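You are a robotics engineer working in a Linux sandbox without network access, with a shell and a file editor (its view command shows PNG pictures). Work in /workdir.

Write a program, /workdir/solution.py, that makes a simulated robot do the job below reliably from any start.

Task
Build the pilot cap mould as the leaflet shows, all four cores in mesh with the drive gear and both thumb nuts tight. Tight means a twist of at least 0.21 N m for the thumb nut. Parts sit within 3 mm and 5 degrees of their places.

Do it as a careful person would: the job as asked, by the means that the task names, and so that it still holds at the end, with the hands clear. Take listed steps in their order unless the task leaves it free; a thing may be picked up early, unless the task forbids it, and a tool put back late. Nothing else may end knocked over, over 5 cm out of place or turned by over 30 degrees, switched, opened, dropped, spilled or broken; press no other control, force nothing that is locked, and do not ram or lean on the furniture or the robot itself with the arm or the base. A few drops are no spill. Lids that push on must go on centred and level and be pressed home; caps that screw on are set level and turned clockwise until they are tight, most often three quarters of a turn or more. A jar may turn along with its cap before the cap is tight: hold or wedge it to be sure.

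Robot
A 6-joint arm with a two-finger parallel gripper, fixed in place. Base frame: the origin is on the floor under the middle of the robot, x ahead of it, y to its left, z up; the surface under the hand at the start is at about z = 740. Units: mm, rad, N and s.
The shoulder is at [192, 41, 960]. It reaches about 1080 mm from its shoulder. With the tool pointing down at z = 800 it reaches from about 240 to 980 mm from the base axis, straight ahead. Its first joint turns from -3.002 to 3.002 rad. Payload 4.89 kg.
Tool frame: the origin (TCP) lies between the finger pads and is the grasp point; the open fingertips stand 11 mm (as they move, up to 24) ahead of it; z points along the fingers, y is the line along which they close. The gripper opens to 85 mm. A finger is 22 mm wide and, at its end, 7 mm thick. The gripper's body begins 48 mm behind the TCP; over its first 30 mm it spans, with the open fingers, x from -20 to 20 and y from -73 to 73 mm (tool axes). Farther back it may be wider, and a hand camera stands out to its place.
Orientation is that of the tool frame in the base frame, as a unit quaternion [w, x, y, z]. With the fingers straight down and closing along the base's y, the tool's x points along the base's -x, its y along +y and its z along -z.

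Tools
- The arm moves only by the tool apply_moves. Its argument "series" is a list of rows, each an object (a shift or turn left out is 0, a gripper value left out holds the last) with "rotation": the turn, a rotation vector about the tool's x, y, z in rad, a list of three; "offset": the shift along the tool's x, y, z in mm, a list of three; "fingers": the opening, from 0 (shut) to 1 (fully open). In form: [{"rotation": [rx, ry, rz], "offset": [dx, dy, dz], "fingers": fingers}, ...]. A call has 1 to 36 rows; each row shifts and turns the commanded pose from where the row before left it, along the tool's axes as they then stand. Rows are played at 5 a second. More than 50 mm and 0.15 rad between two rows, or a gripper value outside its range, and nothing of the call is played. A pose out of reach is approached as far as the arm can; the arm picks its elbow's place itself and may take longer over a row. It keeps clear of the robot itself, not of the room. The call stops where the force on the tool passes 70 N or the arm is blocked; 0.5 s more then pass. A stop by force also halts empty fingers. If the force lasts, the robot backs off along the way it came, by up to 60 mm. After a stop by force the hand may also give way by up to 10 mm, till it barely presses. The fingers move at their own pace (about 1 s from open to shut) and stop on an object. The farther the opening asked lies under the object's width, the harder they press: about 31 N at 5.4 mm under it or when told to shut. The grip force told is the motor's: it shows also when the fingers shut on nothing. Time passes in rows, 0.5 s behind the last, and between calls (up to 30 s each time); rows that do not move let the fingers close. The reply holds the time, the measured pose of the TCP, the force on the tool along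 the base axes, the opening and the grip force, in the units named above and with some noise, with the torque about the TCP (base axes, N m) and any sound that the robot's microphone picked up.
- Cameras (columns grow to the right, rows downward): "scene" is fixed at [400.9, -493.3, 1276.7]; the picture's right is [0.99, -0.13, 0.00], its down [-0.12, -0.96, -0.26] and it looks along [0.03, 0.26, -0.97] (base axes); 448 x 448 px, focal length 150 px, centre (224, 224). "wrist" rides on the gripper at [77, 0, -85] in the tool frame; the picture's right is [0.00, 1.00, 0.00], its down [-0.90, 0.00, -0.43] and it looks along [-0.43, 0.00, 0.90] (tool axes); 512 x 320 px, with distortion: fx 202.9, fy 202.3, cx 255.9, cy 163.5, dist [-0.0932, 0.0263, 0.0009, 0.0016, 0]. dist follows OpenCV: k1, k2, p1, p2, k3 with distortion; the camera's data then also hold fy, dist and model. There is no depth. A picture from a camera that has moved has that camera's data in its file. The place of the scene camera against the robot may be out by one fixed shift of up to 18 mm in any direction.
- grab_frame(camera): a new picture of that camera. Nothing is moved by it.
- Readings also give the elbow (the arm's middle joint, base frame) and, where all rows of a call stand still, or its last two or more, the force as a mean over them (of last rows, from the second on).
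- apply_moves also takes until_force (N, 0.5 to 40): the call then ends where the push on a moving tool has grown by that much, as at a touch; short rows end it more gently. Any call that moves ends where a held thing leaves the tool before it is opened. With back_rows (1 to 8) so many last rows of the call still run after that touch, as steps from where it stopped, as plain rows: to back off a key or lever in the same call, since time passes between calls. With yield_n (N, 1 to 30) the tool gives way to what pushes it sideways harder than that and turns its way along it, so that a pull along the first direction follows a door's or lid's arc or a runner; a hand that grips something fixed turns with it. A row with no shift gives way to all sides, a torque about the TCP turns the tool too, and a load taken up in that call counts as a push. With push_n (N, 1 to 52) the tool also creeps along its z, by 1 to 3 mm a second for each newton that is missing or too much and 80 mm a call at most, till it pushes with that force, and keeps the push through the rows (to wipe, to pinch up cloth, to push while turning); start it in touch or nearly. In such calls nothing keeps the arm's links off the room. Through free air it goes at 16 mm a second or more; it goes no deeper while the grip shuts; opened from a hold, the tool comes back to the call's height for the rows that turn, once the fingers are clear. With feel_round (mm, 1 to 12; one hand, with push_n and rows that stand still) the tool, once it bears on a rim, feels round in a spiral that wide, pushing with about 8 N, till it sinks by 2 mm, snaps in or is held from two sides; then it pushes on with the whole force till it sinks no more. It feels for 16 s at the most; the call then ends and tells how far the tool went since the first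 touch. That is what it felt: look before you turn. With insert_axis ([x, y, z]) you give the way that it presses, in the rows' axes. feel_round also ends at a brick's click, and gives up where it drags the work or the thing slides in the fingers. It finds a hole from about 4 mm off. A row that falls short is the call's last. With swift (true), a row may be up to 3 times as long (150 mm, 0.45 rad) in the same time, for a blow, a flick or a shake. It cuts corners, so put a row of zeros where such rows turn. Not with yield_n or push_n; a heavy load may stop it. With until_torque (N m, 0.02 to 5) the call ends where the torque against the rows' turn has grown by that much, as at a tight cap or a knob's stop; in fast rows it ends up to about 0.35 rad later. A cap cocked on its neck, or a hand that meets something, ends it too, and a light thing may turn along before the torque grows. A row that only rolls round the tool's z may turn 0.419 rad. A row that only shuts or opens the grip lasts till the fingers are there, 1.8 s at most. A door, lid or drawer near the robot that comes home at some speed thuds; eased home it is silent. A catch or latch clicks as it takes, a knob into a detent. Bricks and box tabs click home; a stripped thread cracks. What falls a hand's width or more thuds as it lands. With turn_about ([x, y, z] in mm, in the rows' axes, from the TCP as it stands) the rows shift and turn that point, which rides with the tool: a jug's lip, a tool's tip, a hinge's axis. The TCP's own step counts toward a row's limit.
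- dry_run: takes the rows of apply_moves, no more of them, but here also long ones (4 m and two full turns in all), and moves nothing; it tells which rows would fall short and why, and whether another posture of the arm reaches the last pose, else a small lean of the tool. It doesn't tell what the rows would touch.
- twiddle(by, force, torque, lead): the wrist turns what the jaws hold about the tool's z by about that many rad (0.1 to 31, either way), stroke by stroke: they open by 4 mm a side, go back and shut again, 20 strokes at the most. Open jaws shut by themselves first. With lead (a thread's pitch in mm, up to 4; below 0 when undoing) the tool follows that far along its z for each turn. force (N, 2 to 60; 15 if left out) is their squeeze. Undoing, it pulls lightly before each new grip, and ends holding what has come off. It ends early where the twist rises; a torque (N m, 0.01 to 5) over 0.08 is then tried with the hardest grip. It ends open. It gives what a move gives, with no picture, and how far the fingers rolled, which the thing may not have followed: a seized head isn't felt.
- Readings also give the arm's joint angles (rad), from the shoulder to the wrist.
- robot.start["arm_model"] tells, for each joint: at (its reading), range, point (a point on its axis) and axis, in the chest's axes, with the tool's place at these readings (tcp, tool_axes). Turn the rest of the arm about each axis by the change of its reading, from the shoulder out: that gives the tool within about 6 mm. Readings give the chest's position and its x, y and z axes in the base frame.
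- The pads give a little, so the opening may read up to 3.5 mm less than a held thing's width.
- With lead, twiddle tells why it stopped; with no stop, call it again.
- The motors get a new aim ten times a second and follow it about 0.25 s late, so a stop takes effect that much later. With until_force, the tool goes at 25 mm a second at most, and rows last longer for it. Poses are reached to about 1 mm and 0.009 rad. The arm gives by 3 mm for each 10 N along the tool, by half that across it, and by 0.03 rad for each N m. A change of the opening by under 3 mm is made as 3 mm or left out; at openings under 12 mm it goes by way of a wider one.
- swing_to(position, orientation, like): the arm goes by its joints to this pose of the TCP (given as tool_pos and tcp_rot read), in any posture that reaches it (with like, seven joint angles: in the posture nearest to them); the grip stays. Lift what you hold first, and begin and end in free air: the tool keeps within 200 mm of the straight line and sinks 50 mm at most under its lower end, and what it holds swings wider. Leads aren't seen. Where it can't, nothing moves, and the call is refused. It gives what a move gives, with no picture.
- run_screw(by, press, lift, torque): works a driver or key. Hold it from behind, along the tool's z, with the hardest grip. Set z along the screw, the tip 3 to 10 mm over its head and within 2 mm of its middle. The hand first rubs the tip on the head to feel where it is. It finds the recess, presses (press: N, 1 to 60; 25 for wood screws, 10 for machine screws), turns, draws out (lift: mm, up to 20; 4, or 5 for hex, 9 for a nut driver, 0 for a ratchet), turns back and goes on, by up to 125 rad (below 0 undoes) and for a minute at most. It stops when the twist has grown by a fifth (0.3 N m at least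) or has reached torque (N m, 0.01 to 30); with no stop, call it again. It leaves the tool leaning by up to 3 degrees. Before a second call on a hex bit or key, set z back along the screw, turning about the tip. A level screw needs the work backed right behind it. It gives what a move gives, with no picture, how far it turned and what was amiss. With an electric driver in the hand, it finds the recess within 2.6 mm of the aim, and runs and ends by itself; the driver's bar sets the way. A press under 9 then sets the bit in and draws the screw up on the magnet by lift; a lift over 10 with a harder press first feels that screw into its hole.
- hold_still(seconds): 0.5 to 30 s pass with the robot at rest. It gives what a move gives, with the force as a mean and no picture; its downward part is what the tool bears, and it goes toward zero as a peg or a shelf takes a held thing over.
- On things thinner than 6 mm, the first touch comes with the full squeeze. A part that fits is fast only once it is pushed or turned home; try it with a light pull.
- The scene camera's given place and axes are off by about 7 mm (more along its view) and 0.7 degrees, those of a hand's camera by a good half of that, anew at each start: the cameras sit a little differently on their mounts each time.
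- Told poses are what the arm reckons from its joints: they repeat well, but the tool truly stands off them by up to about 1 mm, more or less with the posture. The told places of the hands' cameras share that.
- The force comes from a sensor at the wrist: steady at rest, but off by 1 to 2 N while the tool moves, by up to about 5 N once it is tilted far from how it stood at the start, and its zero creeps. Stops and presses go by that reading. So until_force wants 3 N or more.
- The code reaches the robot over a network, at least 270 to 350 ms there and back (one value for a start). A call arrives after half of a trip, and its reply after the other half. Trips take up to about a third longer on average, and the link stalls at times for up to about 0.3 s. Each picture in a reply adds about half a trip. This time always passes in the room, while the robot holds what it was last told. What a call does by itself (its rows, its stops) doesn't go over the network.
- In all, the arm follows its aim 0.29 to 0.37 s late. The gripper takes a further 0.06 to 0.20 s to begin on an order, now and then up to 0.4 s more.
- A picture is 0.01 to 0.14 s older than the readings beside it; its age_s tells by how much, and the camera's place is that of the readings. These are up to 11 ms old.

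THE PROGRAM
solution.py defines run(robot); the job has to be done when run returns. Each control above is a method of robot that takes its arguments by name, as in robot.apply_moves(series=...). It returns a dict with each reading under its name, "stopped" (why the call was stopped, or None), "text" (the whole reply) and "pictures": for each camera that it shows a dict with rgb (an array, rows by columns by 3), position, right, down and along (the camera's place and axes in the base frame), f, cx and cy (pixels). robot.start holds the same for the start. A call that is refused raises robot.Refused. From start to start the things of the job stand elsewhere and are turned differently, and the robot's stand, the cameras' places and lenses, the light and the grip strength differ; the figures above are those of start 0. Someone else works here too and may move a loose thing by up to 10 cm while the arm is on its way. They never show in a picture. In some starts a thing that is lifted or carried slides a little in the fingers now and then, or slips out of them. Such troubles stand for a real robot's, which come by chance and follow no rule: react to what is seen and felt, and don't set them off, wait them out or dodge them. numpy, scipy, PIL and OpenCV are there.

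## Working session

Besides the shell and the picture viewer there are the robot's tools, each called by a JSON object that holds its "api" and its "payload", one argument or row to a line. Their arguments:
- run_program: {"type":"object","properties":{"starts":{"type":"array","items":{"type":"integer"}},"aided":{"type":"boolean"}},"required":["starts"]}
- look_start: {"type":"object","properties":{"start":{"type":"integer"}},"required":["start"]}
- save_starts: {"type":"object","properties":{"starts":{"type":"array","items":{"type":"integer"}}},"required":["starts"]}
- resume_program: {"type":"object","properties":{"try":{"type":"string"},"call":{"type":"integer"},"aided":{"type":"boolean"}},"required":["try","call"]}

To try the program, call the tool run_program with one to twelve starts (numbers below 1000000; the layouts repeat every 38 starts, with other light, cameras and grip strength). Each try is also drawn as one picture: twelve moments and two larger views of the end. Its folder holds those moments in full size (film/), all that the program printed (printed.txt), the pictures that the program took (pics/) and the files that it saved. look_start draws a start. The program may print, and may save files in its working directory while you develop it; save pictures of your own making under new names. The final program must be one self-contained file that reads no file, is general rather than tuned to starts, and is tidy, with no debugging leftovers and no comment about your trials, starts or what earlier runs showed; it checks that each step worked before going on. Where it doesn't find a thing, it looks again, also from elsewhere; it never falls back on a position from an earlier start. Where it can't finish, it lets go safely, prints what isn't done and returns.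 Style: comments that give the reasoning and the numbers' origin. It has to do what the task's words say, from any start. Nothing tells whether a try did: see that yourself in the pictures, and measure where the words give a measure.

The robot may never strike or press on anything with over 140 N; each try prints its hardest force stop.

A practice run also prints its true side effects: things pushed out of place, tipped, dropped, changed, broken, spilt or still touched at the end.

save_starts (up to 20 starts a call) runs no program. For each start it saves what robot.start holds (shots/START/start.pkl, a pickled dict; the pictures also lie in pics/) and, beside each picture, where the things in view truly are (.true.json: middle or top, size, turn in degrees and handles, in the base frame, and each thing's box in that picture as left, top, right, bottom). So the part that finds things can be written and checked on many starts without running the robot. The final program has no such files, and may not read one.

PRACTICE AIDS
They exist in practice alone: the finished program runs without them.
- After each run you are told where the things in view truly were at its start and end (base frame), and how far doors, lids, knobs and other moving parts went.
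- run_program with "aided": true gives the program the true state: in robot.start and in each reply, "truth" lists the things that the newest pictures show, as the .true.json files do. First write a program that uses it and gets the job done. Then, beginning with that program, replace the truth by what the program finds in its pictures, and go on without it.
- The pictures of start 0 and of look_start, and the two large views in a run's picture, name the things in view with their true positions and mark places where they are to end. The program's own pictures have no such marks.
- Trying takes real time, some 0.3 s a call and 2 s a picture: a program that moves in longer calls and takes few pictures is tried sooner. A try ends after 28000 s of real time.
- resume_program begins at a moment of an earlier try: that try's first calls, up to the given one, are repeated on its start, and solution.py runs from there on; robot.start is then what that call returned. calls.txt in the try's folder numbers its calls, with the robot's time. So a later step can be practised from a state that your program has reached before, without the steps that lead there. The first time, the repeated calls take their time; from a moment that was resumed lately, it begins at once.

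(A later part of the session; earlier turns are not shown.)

```bash
cd /workdir; ls; wc -l src/*; cat src/e_arm*
```

```text
brief.py
build.py
cam.py
clean.py
e1.py
e2.py
e3.py
e4.py
e5.py
e6.py
e7.py
ed.py
ins.py
lib0.py
lib1.py
lint.py
mkres.py
mont.py
mosaic.py
off.py
pics
runs
shots
sol.py
solution.py
src
src_014
src_016
src_019
src_021
st.py
start0
surv.sh
surv2.sh
t1.py
t10.py
t11.py
t12.py
t13.py
t14.py
t15.py
t16.py
t2.py
t3.py
t4.py
t5.py
t6.py
t7.py
t8.py
t9.py
t_cal.py
t_cls.py
t_geo.py
tc.py
tr1.py
tr2.py
tr3.py
truth.py
v
    64 src/a_base.py
   233 src/b_models.py
   336 src/c_sight.py
   361 src/d_scene.py
   465 src/e_arm.py
   508 src/f_job.py
    67 src/z_dev.py
  2034 total


# ---------------------------------------------------------------- the arm
# A pose is a pair: the TCP's place and the tool's axes (as columns).

# The links, from robot.start["arm_model"]: the first axis stands at x = 60, the shoulder at z = 960.
SHOULDER = np.array([60.0, 0.0, 960.0])
UPPER_ARM, FOREARM, WRIST_ASIDE, WRIST_LINK, HAND_LENGTH = 425.0, 392.0, 133.5, 100.0, 242.0
CAMERA = np.array([77.0, 0.0, -85.0])       # in tool axes, as the task gives it
TRAVEL = TABLE + 128                        # 20 mm over the tallest parts, the pillars
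GIVE = 0.3                                  # mm a newton along the tool, as the task gives it
FINGERS_DOWN = np.diag([-1.0, 1.0, -1.0])
ALL_ROUND = np.arange(36) * np.pi / 18


def attitude(yaw, lean=(0.0, 0.0)):
    """Tool axes: fingers down and turned by yaw, then swung so that they point toward lean (x, y)."""
    return rot((lean[1], -lean[0], 0)) @ rot(yaw * UP) @ FINGERS_DOWN


def yaw_and_lean(axes):
    flat = np.hypot(*axes[:2, 2])
    lean = axes[:2, 2] * (np.arctan2(flat, -axes[2, 2]) / flat if flat > 1e-9 else 1)
    upright = rot((-lean[1], lean[0], 0)) @ axes @ FINGERS_DOWN
    return np.arctan2(upright[1, 0], upright[0, 0]), lean


def polar(point):
    """Distance and direction from the arm's first axis."""
    return apart(point, SHOULDER), np.arctan2(point[1], point[0] - SHOULDER[0])


def arm_heading(pose):
    """The first joint's angle."""
    radius, direction = polar(pose[0] - HAND_LENGTH * pose[1][:, 2])
    return direction - np.arcsin(WRIST_ASIDE / max(radius, WRIST_ASIDE))


def arm_joints(pose):
    """Middles of the wrist's three joints and the elbow, or None if the pose isn't well in reach."""
    (x, _, z), wrist = pose[1].T, pose[0] - HAND_LENGTH * pose[1][:, 2]
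    ahead, left = heading(arm_heading(pose)), heading(arm_heading(pose) + np.pi / 2)
    link = np.array([-z[2] * left[1], z[2] * left[0], z[0] * left[1] - z[1] * left[0]])
    if polar(wrist)[0] < 220 or norm(link) < 0.45:
        return None
    link = unit(link)
    middle = wrist - WRIST_LINK * link
    out, up = (middle - SHOULDER) @ ahead, middle[2] - SHOULDER[2]
    cosine = (out ** 2 + up ** 2 - UPPER_ARM ** 2 - FOREARM ** 2) / (2 * UPPER_ARM * FOREARM)
    # The elbow stays bent by 0.22 to 2.6 rad, and the last joint within 2.95 rad of its middle.
    if not np.cos(2.6) < cosine < np.cos(0.22) or -link @ x < np.cos(2.95):
        return None
    rise = np.arctan2(up, out) + np.arctan2(FOREARM * np.sqrt(1 - cosine ** 2), UPPER_ARM + FOREARM * cosine)
    return wrist, middle, middle - WRIST_ASIDE * left, SHOULDER + UPPER_ARM * (np.cos(rise) * ahead + np.sin(rise) * UP)


def between(start, goal, step=45.0):
    """Poses from one to another, a row apart.  The wrist never rolls through its end stop."""
    rolls = [arm_heading(pose) + wrap(yaw_and_lean(pose[1])[0] - arm_heading(pose)) for pose in (start, goal)]
    leans = [yaw_and_lean(pose[1])[1] for pose in (start, goal)]
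    (r0, a0), (r1, a1) = polar(start[0]), polar(goal[0])
    length = norm(np.array([r1 - r0, (a1 - a0) * max(r0, r1), goal[0][2] - start[0][2]]))
    turn = abs(rolls[1] - rolls[0]) + norm(leans[1] - leans[0])
    count = int(max(1, np.ceil(length / step), np.ceil(turn / 0.14)))
    poses = []
    for t in np.arange(1, count + 1) / count:           # on an arc round the robot, which keeps clear of it
        place = SHOULDER + (r0 + t * (r1 - r0)) * heading(a0 + t * (a1 - a0))
        poses.append((at_height(place, start[0][2] + t * (goal[0][2] - start[0][2])),
                      attitude(rolls[0] + t * (rolls[1] - rolls[0]), leans[0] + t * (leans[1] - leans[0]))))
    return poses


def through(start, *goals, step=45.0):
    return [pose for a, b in zip((start, *goals), goals) for pose in between(a, b, step)]


def shifted(pose, shift):
    return pose[0] + shift, pose[1]


def carried(held, pose):
    """A thing given in tool axes, in the base frame."""
    return replace(held, foot=pose[0] + pose[1] @ held.foot, axes=pose[1] @ held.axes)


def in_hand(thing, pose):
    return replace(thing, foot=(thing.foot - pose[0]) @ pose[1], axes=pose[1].T @ thing.axes)


def pose_for(held, thing):
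    """The pose at which the held thing is where that thing is."""
    axes = thing.axes @ held.axes.T
    return thing.foot - axes @ held.foot, axes


class Dropped(Exception):
    """The part has left the fingers."""


class Arm:
    """Plays poses as rows.  Rows count from the commanded pose, so that is followed as `aim`."""

    def __init__(self, robot):
        self.robot = robot
        self.held, self.width = None, 0.0               # the part in the fingers, in tool axes, and its width there
        self.take(robot.start)

    def take(self, reply):
        self.reply, self.opening = reply, float(reply['opening'])
        w, x, y, z = reply['tcp_rot']
        self.aim = self.pose = (np.array(reply['tool_pos'], float), Rotation.from_quat((x, y, z, w)).as_matrix())
        log('   at', reply['t'], reply['tool_pos'], np.degrees(yaw_and_lean(self.pose[1])[0]).round(1), 'F', reply.get('mean force') or reply['force'], 'Tz', reply['ft_torque'][2], 'w', self.opening, reply['grasp_force'], reply.get('stopped') or '')  #DEV
        return reply

    def play(self, poses, opening=None, still=1, **options):
        """Tells whether the last pose was reached without a stop."""
        poses = list(poses) or [self.aim]
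        poses += poses[-1:] * still
        for first in range(0, len(poses), 36):
            path = [self.aim] + poses[first:first + 36]
            rows = [{'offset': ((b[0] - a[0]) @ a[1]).tolist(), 'rotation': rotvec(a[1].T @ b[1]).tolist()}
                    for a, b in zip(path, path[1:])]
            if opening is not None:
                rows[0]['fingers'] = float(np.clip(opening / 85, 0, 1))
            stopped = self.take(self.robot.apply_moves(series=rows, **options))['stopped']
            if stopped and "row's line" in stopped:     # a touch leaves the commanded pose on the path
                self.aim = min(through(*path, step=0.2), key=lambda pose: norm(pose[0] - self.pose[0]))
            elif 'push_n' in options:                   # the commanded pose lies lower by what the arm gives
                self.aim = shifted(self.pose, -GIVE * options['push_n'] * UP * (not stopped))
            elif not stopped:
                self.aim = self.trimmed(path[-1])
            if self.held is not None and (self.opening < self.width - 7 or 'left the tool' in (stopped or '')):
                raise Dropped
            if stopped or norm(self.pose[0] - path[-1][0]) > 6 and 'push_n' not in options:
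                return False
        return True

    def trimmed(self, aim):
        """The commanded pose, drawn toward the reading so that errors of reckoning fade.

        The joints move in steps that are worth up to 0.9 mm and 0.008 rad at the tool.  A miss
        within that says little; one beyond it is real, unless the hand is leaning on something.
        """
        heavy = self.held is not None and self.held.kind == 'plate'         # it weighs 6 N
        if norm(self.reply['force']) > (8 if heavy else 5):
            return aim
        miss, turn = self.pose[0] - aim[0] - 0.35 * UP, rotvec(self.pose[1] @ aim[1].T)
        return aim[0] + miss - 0.88 * np.clip(miss, -0.9, 0.9), rot(turn - 0.88 * np.clip(turn, -0.008, 0.008)) @ aim[1]

    def move(self, *goals, step=45.0, **options):
        return self.play(through(self.aim, *goals, step=step), **options)

    def shift(self, offset, **options):
        return self.move(shifted(self.aim, offset), **options)

    def fingers(self, opening):
        self.play([], opening=opening, still=2)

    @property
    def load(self):
        """The held thing in the base frame."""
        return carried(self.held, self.pose)


# ---------------------------------------------------------------- keeping clear

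def skin(solids, spacing):
    """Points on the surfaces of solids."""
    points = []
    for solid in solids:
        low, high = solid.bounds()
        ticks = [np.linspace(a, b, int(np.ceil((b - a) / spacing)) + 1) for a, b in zip(low, high)]
        if isinstance(solid, Block):
            lattice = np.stack(np.meshgrid(*ticks), -1).reshape(-1, 3)
            points += list(lattice[solid.distance(lattice) > -0.01])
        elif solid.high > solid.low:
            points += [(solid.x, solid.y, z) + solid.radius * heading(a)
                       for z in ticks[2] for a in np.arange(12) * np.pi / 6]
    return np.array(points)


@lru_cache(None)
def part_skin(kind):
    return skin(SHAPES[kind], 14)


@lru_cache(None)
def hand_balls(opening):
    """The hand as balls in tool axes: points on the fingers, large balls for the body and the camera."""
    blocks = gripper_blocks(opening)
    points = np.vstack([skin(blocks[1:5], 7.5), skin(blocks[:1] + blocks[5:], 15)])
    bulk = [(0, 0, z, 44) for z in (-105, -135, -165, -195)] + [(74, 0, -97, 28), (45, 0, -110, 28)]
    return np.vstack([np.c_[points, np.zeros(len(points))], bulk])


def gaps(poses, opening, things, held=None):
    """The least distance of arm, hand and load from the table (first) and from each solid near by.

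    None if a pose is out of reach.
    """
    local, balls = hand_balls(round(opening)), []
    if held is not None:
        points = held.point(part_skin(held.kind))
        local = np.vstack([local, np.c_[points, np.zeros(len(points))]])
    for pose in poses:
        joints = arm_joints(pose)
        if joints is None:
            return None
        a, b, c, elbow = joints
        links = np.array([a, b, (b + c) / 2, c, 0.75 * c + 0.25 * elbow, (c + elbow) / 2])
        balls += [np.c_[pose[0] + local[:, :3] @ pose[1].T, local[:, 3]], np.c_[links, np.full(len(links), 66)]]
    balls = np.vstack(balls)
    found = [(balls[:, 2] - balls[:, 3]).min() - TABLE]
    for thing in things:
        near = balls[((balls[:, :3] - thing.middle) ** 2).sum(1) < (balls[:, 3] + thing.reach + 30) ** 2]
        if len(near):
            points = (near[:, :3] - thing.foot) @ thing.axes
            found += [(s.distance(points) - near[:, 3]).min() for s in SHAPES[thing.kind] if s.low != s.high]
    return np.array(found)


def clearance(poses, opening, things, held=None):
    found = gaps(poses, opening, things, held)
    return -np.inf if found is None else found.min()


def crowding(found, wanted=7.0):
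    """A cost for gaps smaller than wanted; the table's height is known well, so it may be near."""
    if found is None or found[0] < 1.5 or found.min() < 0.3:
        return np.inf
    return float(np.sum(np.maximum(wanted - found[1:], 0) ** 2))


def lowest(pose, opening, held=None):
    """How far the hand or its load hangs under the TCP."""
    balls = hand_balls(round(opening))
    drop = (balls[:, 3] - balls[:, :3] @ pose[1][2]).max()
    return drop if held is None else max(drop, pose[0][2] - carried(held, pose).span()[0])


def way_up(pose, opening, held=None, straight=45.0):
    """Two poses that lead from a low pose to travelling height: straight up, then inward if need be."""
    top = max(TRAVEL + lowest(pose, opening, held), pose[0][2])
    low = shifted(pose, UP * min(straight, top - pose[0][2]))
    for inward in (0, 25, 50, 90):
        high = (at_height(pose[0], top) - inward * heading(polar(pose[0])[1]), pose[1])
        if all(arm_joints(p) is not None for p in (pose, low, high)):
            return low, high
    return None


def route(start, goal, opening, things, held=None):
    """Poses between two at travelling height; it swerves toward the robot where it has to."""
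    best, most = None, -np.inf
    for inward, rise in ((0, 0), (0, 25), (60, 0), (130, 25), (220, 50), (300, 60)):
        vias = [(p - min(inward, max(polar(p)[0] - 450, 0)) * heading(polar(p)[1]) + rise * UP, axes)
                for p, axes in (start, goal)] if inward or rise else []
        poses = through(start, *vias, goal)
        room = min(clearance(poses[:-1] or poses, opening, things, held), 15) - inward / 100 - rise / 100
        if room > most:
            best, most = poses, room
        if room >= 15 - inward / 100 - rise / 100:
            break
    return best if most > 0 else None


def viewpoints(target, start, things, count):
    """Poses from which the camera sees a point from near by, each from another side."""
    outward, options = heading(polar(target)[1]), []
    for lean in (0.0, 0.3, 0.6):
        for yaw in polar(target)[1] + np.array([0, 0.7, -0.7, 1.4, -1.4, 2.2, -2.2, 2.7]):
            axes = attitude(yaw, lean * outward[:2])
            hang = lowest((target, axes), 85)
            # Rays through the free middle of the picture: the lens looks 0.44 rad toward the fingers.
            for pitch in (0.5, 0.25, 0.0):
                for side in (0.0, 0.35, -0.35):
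                    ray = axes @ unit(np.array([-np.sin(pitch), side, np.cos(pitch)]))
                    for height in (0, 50):
                        eye_z = TRAVEL + height + hang + (axes @ CAMERA)[2]
                        distance = (eye_z - target[2]) / max(-ray[2], 0.1)
                        pose = (target - distance * ray - axes @ CAMERA, axes)
                        if ray[2] < -0.62 and arm_joints(pose) is not None:
                            options.append((distance + 60 * abs(side) + 40 * lean, pose, ray))
    chosen, rays = [], []
    while options and len(chosen) < count:
        def cost(option):
            turn = norm(rotvec((chosen[-1] if chosen else start)[1].T @ option[1][1]))
            alike = max([np.cos(2 * np.arccos(min(option[2] @ ray, 1))) for ray in rays], default=0)
            return option[0] + 15 * turn + 400 * max(alike - 0.3, 0)

        options.sort(key=cost)
        while options:
            _, pose, ray = options.pop(0)
            line = target - np.arange(45, 200, 8)[:, None] * ray
            hidden = any(t.distance(line).min() < 4 for t in things if t.distance(target) > 0)
            if not hidden and clearance([pose], 85, things) > 15:
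                chosen.append(pose)
                rays.append(ray)
                break
    return chosen


# Where each part can be held: a stretch of its axis, its width there, and how far down the
# fingertips go when they come along the axis.  At that depth they clear the mould.  A second
# grip serves only to get a part out of a corner or to turn it over.
GRIPS = {'bush': [(20, 28, 30, 21), (0, 20, 22, None)], 'gear': [(12, 26, 24, 14.5), (0, 12, 54, None)],
         'core': [(37, 76, 24.4, 54), (0, 24, 13, None)], 'pillar': [(40, 100, 16, 76)], 'spacer': [(0, 38, 24, 20)],
         'plate': [(9, 37, 22, 14)], 'nut': [(6, 16, 28, 3.5)]}
MOST_LEAN = 1.0                 # beyond this the wrist comes down on the table
PUSH = 35.0                     # a part pushed this far from a wall has room for an open finger beside it
# Angles between the fingers and a part's axis: for a part that stands, and for one that has fallen over.
SWINGS_ABOVE = (0.2, 0.35, 0.5, 0.65, 0.8, 0.9, 1.0)
SWINGS_ASIDE = (1.3, 1.5, 1.75, 2.0, 2.15, 2.35, 2.6)


@dataclass
class Grasp:
    pose: tuple
    width: float
    opening: float
    way: tuple          # the poses of way_up
    cost: float


def swung_holds(kind, low, high, width, swing):
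    """Holds on one stretch of a part with the fingers swung away from its axis."""
    part, axes = Thing(kind, np.zeros(3)), FINGERS_DOWN @ rot((0, swing, 0))
    balls, line, tilts = hand_balls(round(width + 1)), np.arange(low + 0.5, high), (0.0, *LYING.get(kind, ()))
    rests = [part.moved(turn=(0, -tilt * np.sign(swing), 0)).resting() for tilt in tilts]
    groups = {}
    for height in np.arange(low - 9, high + 10, 1.5):   # a point of the axis on the pads' middle line,
        for past in (0.0, 1.5, 3.0, 6.0, 9.0, 12.0):    # and how far the tips go past it
            x, z = (line - height) * np.sin(swing), past + (line - height) * np.cos(swing)
            touch = np.sum((np.abs(x) < 10.5) & (z > 0.5) & (z < 36))
            tcp = UP * height - (tips_ahead(width) - past) * axes[:, 2]
            hand = tcp + balls[:, :3] @ axes.T
            if touch >= 5 and part.distance(hand).min() > 0.3:
                free = tuple(tilt for tilt, rest in zip(tilts, rests)
                             if (rest.point(hand)[:, 2] - balls[:, 3]).min() > TABLE + 2)
                cost = (2 * (18 - min(touch, 18)) + 12 * max(min(high - low - 2, 10) - touch, 0)
                        + 0.3 * abs(height - (low + high) / 2) + abs(past - 9))
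                groups.setdefault(free, []).append((cost, height, past, tcp))
    groups.pop((), None)
    for free, options in groups.items():                # the best, and the best that keep back, high or low
        picks = [min(options, key=lambda o: o[0] + a * o[1] + b * o[2])
                 for a, b in ((0, 0), (0, 4), (-1.5, 0), (1.5, 0))]
        for cost, _, _, tcp in {option[1:3]: option for option in picks}.values():
            yield cost, free[0], tcp, axes


@lru_cache(None)
def holds(kind):
    """Ways to have the pads on a part, in the part's axes: (cost, tilt, width, TCP, tool axes).

    The fingers always close square to the axis.  They may be swung away from it, to reach far or
    to turn a part over.  The tilt is the least at which the part can then be set on the table.
    """
    found = []
    for low, high, width, depth in GRIPS[kind]:
        if depth is not None:
            found += [(extra, 0.0, width, UP * (tips_ahead(width) + depth + extra), FINGERS_DOWN)
                      for extra in (0, 8) if depth + extra < high - 6]
        for swing in SWINGS_ASIDE if depth is None else SWINGS_ABOVE + SWINGS_ASIDE:
            for side in (1, -1):
                found += [(cost + 40 + 60 * swing + 100 * (depth is None), tilt, width, tcp, axes)
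                          for cost, tilt, tcp, axes in swung_holds(kind, low, high, width, side * swing)]
    return found


def plan_grasp(part, start, others):
    """The best grasp that is in reach and clear of the other things, or None."""
    options, best, points = [], None, part.point(part_skin(part.kind))
    for cover in others:
        rising = [cover.distance(points + rise * UP).min() for rise in (0, 8, 16, 24, 36, 50)]
        if not cover.fixed and min(rising) < min(rising[0], 0) - 2:
            return None                                 # it would lift that thing with it
    for spin in ALL_ROUND:
        frame = turn_onto(UP, part.axis) @ rot(spin * UP)
        for cost, tilt, width, tcp, axes in holds(part.kind):
            axes = frame @ axes
            lean = np.arccos(np.clip(-axes[2, 2], -1, 1))
            if lean < MOST_LEAN:                        # upright pads and little turning are preferred
                cost += 30 * max(lean - 0.7, 0) + 40 * abs(axes[2, 1]) + 3 - np.trace(start[1].T @ axes)
                cost += 250 * (tilt > 0) + 250 * (tilt > max(part.tilt - 0.3, 0))       # each costs another grasp
                options.append((cost, width, (part.foot + frame @ tcp, axes)))
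    near = [t for t in others if t.distance(part.middle) < 420]
    for cost, width, pose in sorted(options, key=lambda option: option[0]):
        if best is not None and cost >= best.cost:
            break
        if crowding(gaps([pose], width + 1, near)) == np.inf:
            continue
        way = way_up(pose, width, in_hand(part, pose))
        if way is None:
            continue
        path = [pose] + through(pose, *way, step=22)
        for spare in (22, 13, 7):
            total = cost + (22 - spare) + crowding(gaps(path, width + spare, near))
            if total < (np.inf if best is None else best.cost) and clearance(path, width + spare, [part]) > 1:
                best = Grasp(pose, width, width + spare, way, total)
    return best


def plan_push(part, others, tried):
    """A push with the shut fingers that gets a part to where it can be taken: (poses, its shift) or None.

    A push low down and near the middle is best, since it neither tips the part nor turns it.
    """
    points, (bottom, top) = part.point(part_skin(part.kind)), part.span()
    near = [t for t in others if t.distance(part.middle) < 420]
    best, least = None, np.inf

    def overlap(shift):
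        return np.array([max(-t.distance(points + shift).min(), 0) for t in near])

    for angle in np.arctan2(part.axis[1], part.axis[0]) + ALL_ROUND[::3]:
        ahead = heading(angle)
        if any(np.any(overlap(share * PUSH * ahead) > overlap(0) + 1) for share in (0.25, 0.5, 0.75, 1)):
            continue
        grasp = plan_grasp(part.moved(PUSH * ahead), (part.middle, attitude(angle)), others)
        if grasp is None:
            continue
        doubt = grasp.cost + 100 * sum(unit(shift) @ ahead > 0.95 for shift in tried)
        for z, turn in product(np.arange(bottom + 3, top - 4, 2.5), ALL_ROUND[::9]):
            poses = ((at_height(part.middle, z + tips_ahead(0)) - back * ahead, attitude(angle + turn))
                     for back in np.arange(12, part.reach + 25))
            behind = next((pose for pose in poses if clearance([pose], 0, [part]) > 1), None)
            way = None if behind is None else way_up(behind, 0)
            if way is not None:
                path = [*way[::-1], behind, shifted(behind, (PUSH + 3) * ahead)]
                cost = doubt + 4 * (z - bottom) + 3 * apart(behind[0], part.middle)
                cost += crowding(gaps(through(*path, step=15), 0, near))
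                if cost < least:
                    best, least = (path, PUSH * ahead), cost
    return best


def plan_release(held, width, place, things, spins):
    """The turn about its axis at which the held part is best put in a place: (pose, way up) or None."""
    best, least = None, np.inf
    for spin in spins:
        pose = pose_for(held, place.moved(turn=spin * UP))
        way = way_up(pose, width, held, straight=70)
        if way is None or pose[1][2, 2] > 0.1:
            continue
        found = gaps([pose] + through(pose, *way, step=22), width + 9, things)
        roll = abs(wrap(yaw_and_lean(pose[1])[0] - arm_heading(pose)))
        cost = crowding(None if found is None else found + 1.5, 9.0) + 2 * roll
        if cost < least:
            best, least = (pose, way), cost
    return best


def plan_put_down(held, width, scene, near):
    """Ways to set the held part on the table, as (pose, way up, the part's tilt); upright ones first."""
    hanging = carried(held, (np.zeros(3), FINGERS_DOWN))
    spots = scene.free_spots(hanging.reach, (near + scene.mould.foot) / 2)
    for tilt in (0.0, *LYING.get(held.kind, ())):
        turned = hanging.tilted(tilt)
        for spot in spots[:100:4]:
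            # A lying part is laid with its top toward the robot: the hand then leans outward to take it.
            facing = polar(spot)[1] + np.pi - np.arctan2(turned.axis[1], turned.axis[0])
            spins = facing + np.arange(-3, 4) * 0.2 if 0 < tilt < 3 else ALL_ROUND
            plan = plan_release(held, width, turned.moved(spot - turned.middle).resting(), scene.things, spins)
            if plan is not None and gaps(plan[:1], width + 9, scene.things, held)[1:].min(initial=9) > 4:
                yield *plan, tilt
```

```bash
cd /workdir; cat src/f_job* | head -420
```

```text
# ---------------------------------------------------------------- the job

# The leaflet's steps: the part, its places on the mould, the height of its seated foot over the
# table, and how far above that it first meets its hole, pin or stud (heights found by touch).
STEPS = [('bush', CORE_SEATS, 9, 19), ('gear', [(0, 0)], 37, 24), ('core', CORE_SEATS, 13, 24),
         ('pillar', PILLAR_SEATS, 8, 20), ('spacer', STUDS, 28, 56), ('plate', [(0, 0)], 66, 42),
         ('nut', STUDS, 75, 9)]
# Views that cover the table: distance from the first axis, height, and directions in degrees.  The
# outer ones pass beside and over the leaflet, which stands about 270 mm tall at the table's back.
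SURVEY = [(380, 1000, (-65, -40, -15, 10, 35)), (610, 1000, (28, 10, -8, -26, -44, -62)),
          (800, 1000, (-58, -46)), (770, 1110, (-46, -30, -14, 2, 16))]
# Where to try a part that stands on a rim, along and across the pads.  The chamfers catch about 1.5 mm.
PECKS = [(0, 0), (1.8, 0), (-1.8, 0), (0, 2), (0, -2), (3.5, 0), (-3.5, 0)]
HOME = 2.2                      # a part whose top is felt within this is home: 3 mm, less the arm's error
PITCH = 1.25                    # of the M8 studs
# N m for each run of 16 rad; 7.5 mm of thread take 38 rad.  The first ones ask for the task's 0.21 plus twice
# the wrist sensor's noise.  Fingers that roll on after those are slipping, so the margin is then given up.
TWISTS = (0.25, 0.25, 0.25, 0.235, 0.235, 0.22, 0.22, 0.21)
FIRM = 0.3                      # N m for a last stroke; a grip of only 20 N slips on the nut before that


class Stuck(Exception):
    """The job can't go on."""


class Job:
    def __init__(self, robot):
        self.robot, self.arm = robot, Arm(robot)
        self.camera_error, self.green, self.scene = np.zeros(6), None, None
        self.done = []                                  # the kinds of the parts that are built in
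        self.pushes = []                                # pushes tried since a part was last taken

    # ------------------------------------------------------------ looking

    def picture(self):
        picture = self.robot.grab_frame(camera='wrist')['pictures']['wrist']
        view = View(picture, *self.arm.pose, self.arm.opening)
        record(view, self.arm.held)  #DEV
        return view if self.green is None else view.develop(self.camera_error, self.green)

    def sweep(self, shift):
        """Pictures of the whole table.  A shift gives them from other places."""
        views = []
        for radius, height, directions in SURVEY:
            for direction in np.radians(directions) + shift / 400:
                place = at_height(SHOULDER + (radius - abs(shift)) * heading(direction), height)
                self.arm.move((place, attitude(direction)), opening=85)
                views.append(self.picture())
        return views

    def get_bearings(self):
        """Finds the mould, calibrates the camera on it, and finds all else."""
        for shift in (0, 45, -45):
            views = self.sweep(shift)
            seen = [mould for mould in map(spot_mould, views) if mould is not None]
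            if len(seen) >= 2:
                break
        else:
            raise Stuck('the mould was not found')
        self.green = table_colour(views)
        mould = min(seen, key=lambda a: sum(apart(a.foot, b.foot) for b in seen))
        self.camera_error, mould, _ = calibrate([view.develop(np.zeros(6), self.green) for view in views], mould)
        log('rough', self.camera_error.round(1), mould.foot.round(1))  #DEV
        self.scene = Scene(mould)
        self.scene.outline([view.develop(self.camera_error, self.green) for view in views])
        close = []
        for turn, height in ((0, 90), (1.3, 15), (2.6, 15), (0.6, 15), (-0.6, 15), (-1.3, 15), (-2.6, 15)):
            pose = (at_height(mould.foot, TRAVEL + height), attitude(polar(mould.foot)[1] + turn))
            if clearance([pose], 85, self.scene.things) > 10 and self.travel(pose):
                close.append(self.picture())
        self.camera_error, mould, holes = calibrate(views + close, mould)
        log('fine', self.camera_error.round(1), mould.foot.round(1), np.degrees(rotvec(mould.axes)).round(2), holes)  #DEV
        if holes < 20:
            raise Stuck("too few of the mould's holes were seen to calibrate the camera")
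        self.scene = Scene(mould)
        self.take_stock([view.develop(self.camera_error, self.green) for view in views])

    def take_stock(self, views):
        self.scene.outline(views)
        self.scene.find_parts(views, self.scene.table)
        log('stock', *['\n   %s %s t%.0f %s' % (t.kind, t.middle.round(), np.degrees(t.tilt), off(t)) for t in self.scene.things])  #DEV

    def survey(self, shift=0):
        radius, height, directions = SURVEY[0]
        first = np.radians(directions[0])
        self.travel((at_height(SHOULDER + radius * heading(first), height), attitude(first)), 85)
        self.take_stock(self.sweep(shift))

    def look_at(self, point, radius=130, count=2):
        """Brings the scene round a point up to date."""
        views = []
        for pose in viewpoints(point, self.arm.aim, self.scene.things, count):
            if self.travel(pose, 85):
                views.append(self.picture())
        if not views or not self.scene.update(views, point, radius):
            self.survey()

    def inspect(self, part):
        """Looks at a part from near by.  Returns it as it now is, or None if it has gone."""
        log('inspect', part.kind, part.middle.round())  #DEV
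        self.look_at(part.middle, 130, 2 if part.tilt < 0.01 and part.kind not in ('core', 'plate') else 3)
        return next((t for t in self.scene.loose(part.kind) if t is part), None)

    # ------------------------------------------------------------ moving

    def travel(self, goal, opening=None):
        arm = self.arm
        way = route(arm.aim, goal, max(opening or 0, arm.opening), self.scene.things, arm.held)
        log('   no route' if way is None else '   route %d' % len(way))  #DEV
        inject_carry(self, way)  #DEV
        return way is not None and arm.play(way, opening)

    def rise(self):
        """Back to travelling height from wherever the hand is."""
        way = way_up(self.arm.aim, self.arm.opening, self.arm.held, straight=70)
        if way is None:
            self.arm.shift(40 * UP - 30 * heading(polar(self.arm.aim[0])[1]), step=15)
        else:
            self.arm.move(*way, step=25)

    def lower(self, depth, force, step=2.0):
        """Goes down till the hand or its load meets something; tells whether it did.

        A stop takes effect a row and a half late, and the arm gives 0.3 mm a newton: the peak is
        higher than the force asked for by about 5 N for each mm of the step.
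        """
        return not self.arm.shift(-depth * UP, step=step, still=0, until_force=force)

    def let_go(self):
        self.arm.held = None
        self.arm.fingers(self.arm.width + 10)

    # ------------------------------------------------------------ taking and putting down

    def reach_for(self, part, grasp):
        """Brings the open fingers round a part; tells whether they got there."""
        arm, (low, high) = self.arm, grasp.way
        log('pick', part.kind, 'cost', round(grasp.cost), 'w', grasp.width, grasp.opening, 'swing', np.degrees(np.arccos(np.clip(-grasp.pose[1][:, 2] @ part.axis, -1, 1))).round(), 'tilt', round(np.degrees(part.tilt)), off(part))  #DEV
        if not self.travel(high, grasp.opening):
            return False
        arm.move(low, step=20, until_force=15)
        # A last look, since the part may have been moved while the arm was on its way.
        sight = self.scene.sight([self.picture()], part, 15)
        seen, area = sight.slide(part, 2.0), sight.area(part)
        log('   last look', (seen.foot - part.foot).round(1), round(sight.support(part), 2), round(sight.support(seen), 2), round(area), off(seen))  #DEV
        elsewhere = apart(seen.foot, part.foot) > 3.5 and sight.gain(seen) > sight.gain(part) + 0.15 * area
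        absent = sight.support(seen) + self.scene.camouflage(seen) < 0
        gone = area > 150 and (elsewhere or absent) and not self.scene.on_mould(part)
        if not gone and arm.move(grasp.pose, step=5, until_force=12):
            return True
        if not gone:
            log('   blocked')  #DEV
            self.scene.refuted.append(replace(part))
        arm.move(low, high, step=20)
        return False

    def pick(self, part, grasp):
        """Takes a part and lifts it to travelling height; tells whether that worked."""
        arm, (low, high) = self.arm, grasp.way
        if not self.reach_for(part, grasp):
            return False
        arm.fingers(0)
        if not grasp.width - 4 < arm.opening < grasp.width + 2:     # the pads give by up to 3.5 mm
            log('   missed')  #DEV
            self.scene.refuted.append(replace(part))
            arm.fingers(max(grasp.opening, arm.opening + 8))
            arm.move(low, high, step=20)
            return False
        held = in_hand(part, arm.pose)
        if part.kind != 'plate':                        # the pads centre a part and set it square
            held = held.moved(turn=rotvec(turn_onto(held.axis, unit(held.axis * (1, 0, 1)))))
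        arm.held, arm.width = held.moved((0, -held.middle[1], 0)), grasp.width
        self.scene.things.remove(part)
        self.scene.refuted.clear()
        self.pushes.clear()
        self.picture()  #DEV
        arm.move(low, step=10, still=0)
        arm.move(high, step=25)
        inject_drop(self)  #DEV
        return True

    def put_down(self):
        """Sets the held part on a free spot: upright if the hand can, else so that it can be stood up next."""
        arm, scene = self.arm, self.scene
        for pose, (low, high), tilt in plan_put_down(arm.held, arm.width, scene, arm.load.middle):
            if self.travel(high):
                log('put down', arm.held.kind, pose[0].round(), tilt)  #DEV
                self.picture()  #DEV
                arm.move(low, shifted(pose, 22 * UP), step=20, until_force=15)
                self.lower(30, 4)
                scene.things.append(arm.load.tilted(tilt).resting())
                self.let_go()
                arm.shift(45 * UP, step=12, still=0)
                self.rise()
                return
        raise Stuck(f'no place was found to put a {arm.held.kind} down')

    def plan(self, part, *without):
        return plan_grasp(part, self.arm.aim, self.scene.others(part, *without))

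    def move_aside(self, part):
        part = self.inspect(part)
        grasp = None if part is None else self.plan(part)
        if grasp is not None and self.pick(part, grasp):
            self.put_down()
            self.look_at(part.middle, max(part.reach + 40, 130), 3)     # it may have hidden something

    def push_free(self, part):
        """Pushes a part away from what it has rolled against; tells whether there was a way to."""
        plan = plan_push(part, self.scene.others(part), self.pushes)
        if plan is None:
            return False
        (high, low, behind, end), shift = plan
        self.pushes.append(shift)
        log('EVENT push', part.kind, shift.round(), behind[0].round(), off(part))  #DEV
        if self.travel(high, 0):
            if self.arm.move(low, step=20, until_force=10) and self.arm.move(behind, step=3, until_force=6):
                self.arm.move(end, step=3, until_force=10)
                self.arm.shift(-4 * unit(shift), still=0)
                part.foot = part.foot + shift
            self.rise()
        return True

    def make_room(self, part):
        """Takes away a neighbour that keeps the hand from a part, or gets the part out of its corner."""
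        near = sorted((t for t in self.scene.loose() if t is not part and t.distance(part.middle) < 130),
                      key=lambda t: t.distance(part.middle))
        movable = [t for t in near if self.plan(t) is not None]
        log('make room', part.kind, [t.kind for t in near], [t.kind for t in movable])  #DEV
        culprit = next((t for t in movable if self.plan(part, t) is not None), None)
        if culprit is not None:
            self.move_aside(culprit)
        elif not self.push_free(part) and movable:
            self.move_aside(movable[0])

    def search(self, kind):
        """Looks for a part that isn't known: all over, from other places, and under the plate."""
        log('search', kind)  #DEV
        scene = self.scene
        for shift in (0, 45, None, -45):
            if shift is not None:
                self.survey(shift)
            elif scene.loose('plate'):
                self.move_aside(scene.loose('plate')[0])
            for other in scene.loose():                 # from afar it may have been taken for another kind
                suspect = scene.lacking(other.kind) < 0 or (shift == -45 and kind in LOOK_ALIKES.get(other.kind, ()))
                if suspect and other in scene.things and not scene.loose(kind):
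                    self.inspect(other)
            if scene.loose(kind):
                return
        raise Stuck(f'no loose {kind} was found')

    def fetch(self, kind):
        """One try to get a part of that kind into the hand, held so that it can be built in."""
        if not self.scene.loose(kind):
            self.search(kind)

        def effort(thing):
            grasp = self.plan(thing)
            return (1e4 if grasp is None else grasp.cost) + thing.distance(self.scene.mould.foot) / 30

        part = self.inspect(min(self.scene.loose(kind), key=effort))
        if part is None:
            return False
        grasp = self.plan(part)
        if grasp is None:
            self.make_room(part)
            return False
        if not self.pick(part, grasp):
            return False
        # Only a part taken from straight above, standing on a flat top, lies true enough in the fingers.
        if kind == 'plate' or (part.tilt < 0.01 and grasp.pose[1][2, 2] < -0.999):
            return True
        self.put_down()
        return False

    # ------------------------------------------------------------ building in

    def measure_plate(self):
        """Finds how the plate hangs: its round knob leaves that open."""
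        view, plate = self.picture(), self.arm.load
        sight = Sight([view], plate.middle, plate.reach + 20, self.scene.things, self.scene.table, 30000)
        fitted = sight.fit_free(sight.fit_free(plate, 2.5, 0.04), 1.0, 0.012)
        log('   plate in hand', (fitted.middle - plate.middle).round(1), np.degrees(rotvec(fitted.axes @ plate.axes.T)).round(2), round(sight.support(fitted), 2), off(fitted))  #DEV
        if sight.support(fitted) > 0.5:
            self.arm.held = in_hand(fitted, self.arm.pose)

    def bring_over(self, seat, entry):
        """Carries the held part to just above where it enters; tells whether the hand fits there."""
        arm = self.arm
        spins = (0, np.pi) if seat.kind == 'plate' else ALL_ROUND
        for measured in (False, True):
            plan = plan_release(arm.held, arm.width, seat, self.scene.things, spins)
            if plan is None:
                return False
            pose, (_, high) = plan
            if not self.travel(shifted(pose, UP * max(high[0][2] - pose[0][2], entry + 14))):
                return False
            if seat.kind != 'plate' or measured:
                break
            self.measure_plate()
        self.picture()  #DEV
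        arm.move(shifted(pose, UP * (entry + 14)), step=20, until_force=12)
        return True

    def insert(self, seat, entry):
        """Lowers the held part into its seat; tells whether it is deep enough to be let go.

        A hard landing on a rim would tip the part in the fingers, so it enters slowly.  On a
        chamfer the hand lets itself be led; from a flat rim it lifts off and tries beside it.
        """
        arm, above = self.arm, self.arm.aim
        along = unit(at_height(above[1][:, 0], 0))      # the pads fix a part across, so it is less sure this way

        def height():
            return arm.load.foot[2] - seat.foot[2]

        self.lower(height() - entry - 2.5, 4, 1.2)
        for x, y in PECKS:
            arm.move((at_height(above[0] + x * along + y * np.cross(UP, along), arm.aim[0][2]), above[1]), still=0)
            touched, turns = self.lower(height() - entry + 5, 3.5, 0.5), 0
            for _ in range(12):
                if not touched:
                    self.lower(height() + 4, 6)
                before = height()
                log('   lowered', seat.kind, (x, y), round(before, 1), ((arm.load.foot - seat.foot) @ above[1])[:2].round(1))  #DEV
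                if before < 1.5:
                    return True
                if seat.kind == 'core' and 7 < before < 15 and turns < 5:
                    # Its teeth stand on the drive gear's: lift it off and turn it by a quarter of a tooth.
                    arm.shift(3 * UP)
                    arm.move((arm.aim[0], rot(np.pi / 28 * UP) @ arm.aim[1]))
                    touched, turns = False, turns + 1
                    continue
                push = 7 if before > entry - 4 else 14  # in its hole it can no longer tip
                arm.play([], still=9, push_n=push, yield_n=1.5, insert_axis=(-UP @ arm.aim[1]).tolist())
                log('   pushed', round(height(), 1), ((arm.load.foot - seat.foot) @ above[1])[:2].round(1), (arm.reply['force'] @ above[1]).round(1))  #DEV
                if height() > before - 0.6:
                    break
                touched = height() > entry - 5
            if height() < entry - 5:                    # it is in the hole, so another place won't help
                return height() < 6                     # it may have slid down in the fingers by a few mm
            arm.shift((entry + 2.5 - height()) * UP, still=0)
        return False

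    def screw_on(self, seat):
        """Runs the held nut down its stud; tells whether it is tight."""
        arm = self.arm
        self.lower(arm.load.foot[2] - seat.foot[2], 5)
        log('   nut touches', (arm.load.foot - seat.foot).round(1))  #DEV
        if arm.load.foot[2] - seat.foot[2] < 4:         # the threads meet 7.5 mm up, unless it is upside down
            return False
        arm.held = None

        def twist(by, torque):
            """Why the turning stopped; empty if it didn't."""
            stopped = arm.take(self.robot.twiddle(by=by, force=20, torque=torque, lead=PITCH))['stopped']
            log('   twiddle', by, torque, arm.reply.get('fingers rolled'), stopped)  #DEV
            return stopped or ''

        for torque in TWISTS:
            stopped = twist(16, torque)
            if stopped:
                break
        if 'torque asked' not in stopped:
            return False
        if 'torque asked' in twist(0.3, FIRM):
            torque = FIRM
        print(f'A thumb nut has taken a twist of {torque} N m.')
        return True

    def unscrew(self, nut, grasp):
        """Takes a nut off its stud again; tells whether it came off."""
        arm = self.arm
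        if not self.reach_for(nut, grasp):
            return False
        for _ in range(4):
            arm.take(self.robot.twiddle(by=-16, force=20, torque=2 * FIRM, lead=-PITCH))
            log('   undo', arm.reply.get('fingers rolled'), arm.reply['stopped'])  #DEV
            if arm.opening < grasp.width + 2:           # the jaws stay shut on what has come off
                arm.held, arm.width = in_hand(nut, grasp.pose), grasp.width
                self.scene.things.remove(nut)
                break
        self.rise()
        return arm.held is not None

    def feel_top(self, seat):
        """Presses on the part in a seat with the fingertips: how much too high does it stand?"""
        arm, top = self.arm, seat.span()[1]
        opening = 14 if seat.kind in ('gear', 'spacer', 'nut') else 0      # a pin or stud passes between the fingers
        yaw, tips = yaw_and_lean(arm.aim[1])[0], tips_ahead(opening)
        poses = [(at_height(seat.foot, top + tips), attitude(yaw + turn)) for turn in ALL_ROUND[::3]]
        pose = max(poses, key=lambda pose: min(clearance([pose], opening, self.scene.things), 1.5))
        if not self.travel((at_height(seat.foot, max(arm.aim[0][2], TRAVEL + tips)), pose[1]), opening):
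            raise Stuck(f'the hand could not get over a {seat.kind} to check it')
        if not self.lower(arm.aim[0][2] - pose[0][2] - 8, 6, 3.0):
            self.lower(14, 6, 1.0)
        height = arm.pose[0][2] - pose[0][2]
        log('seated', seat.kind, abs(height) < HOME, round(height, 1), arm.reply['force'], off(seat))  #DEV
        self.rise()
        return height

    def check(self, seat, fast=True):
        """Tells whether a part that was let go over its seat is home; if it isn't, takes it out."""
        height = self.feel_top(seat)
        if fast and abs(height) < HOME:
            return True
        part = replace(seat, foot=seat.foot + height * UP, fixed=False)
        grasp = self.plan(part) if height > -HOME else None         # else it has fallen beside its seat
        log('EVENT take_out', seat.kind, height)  #DEV
        print(f'A {seat.kind} is not home, so that step is done again.')
        self.scene.things.append(part)
        if grasp is not None and (self.unscrew if part.kind == 'nut' else self.pick)(part, grasp):
            self.put_down()
        else:
            self.scene.things.remove(part)
            self.find_fallen(part)
        return False
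```

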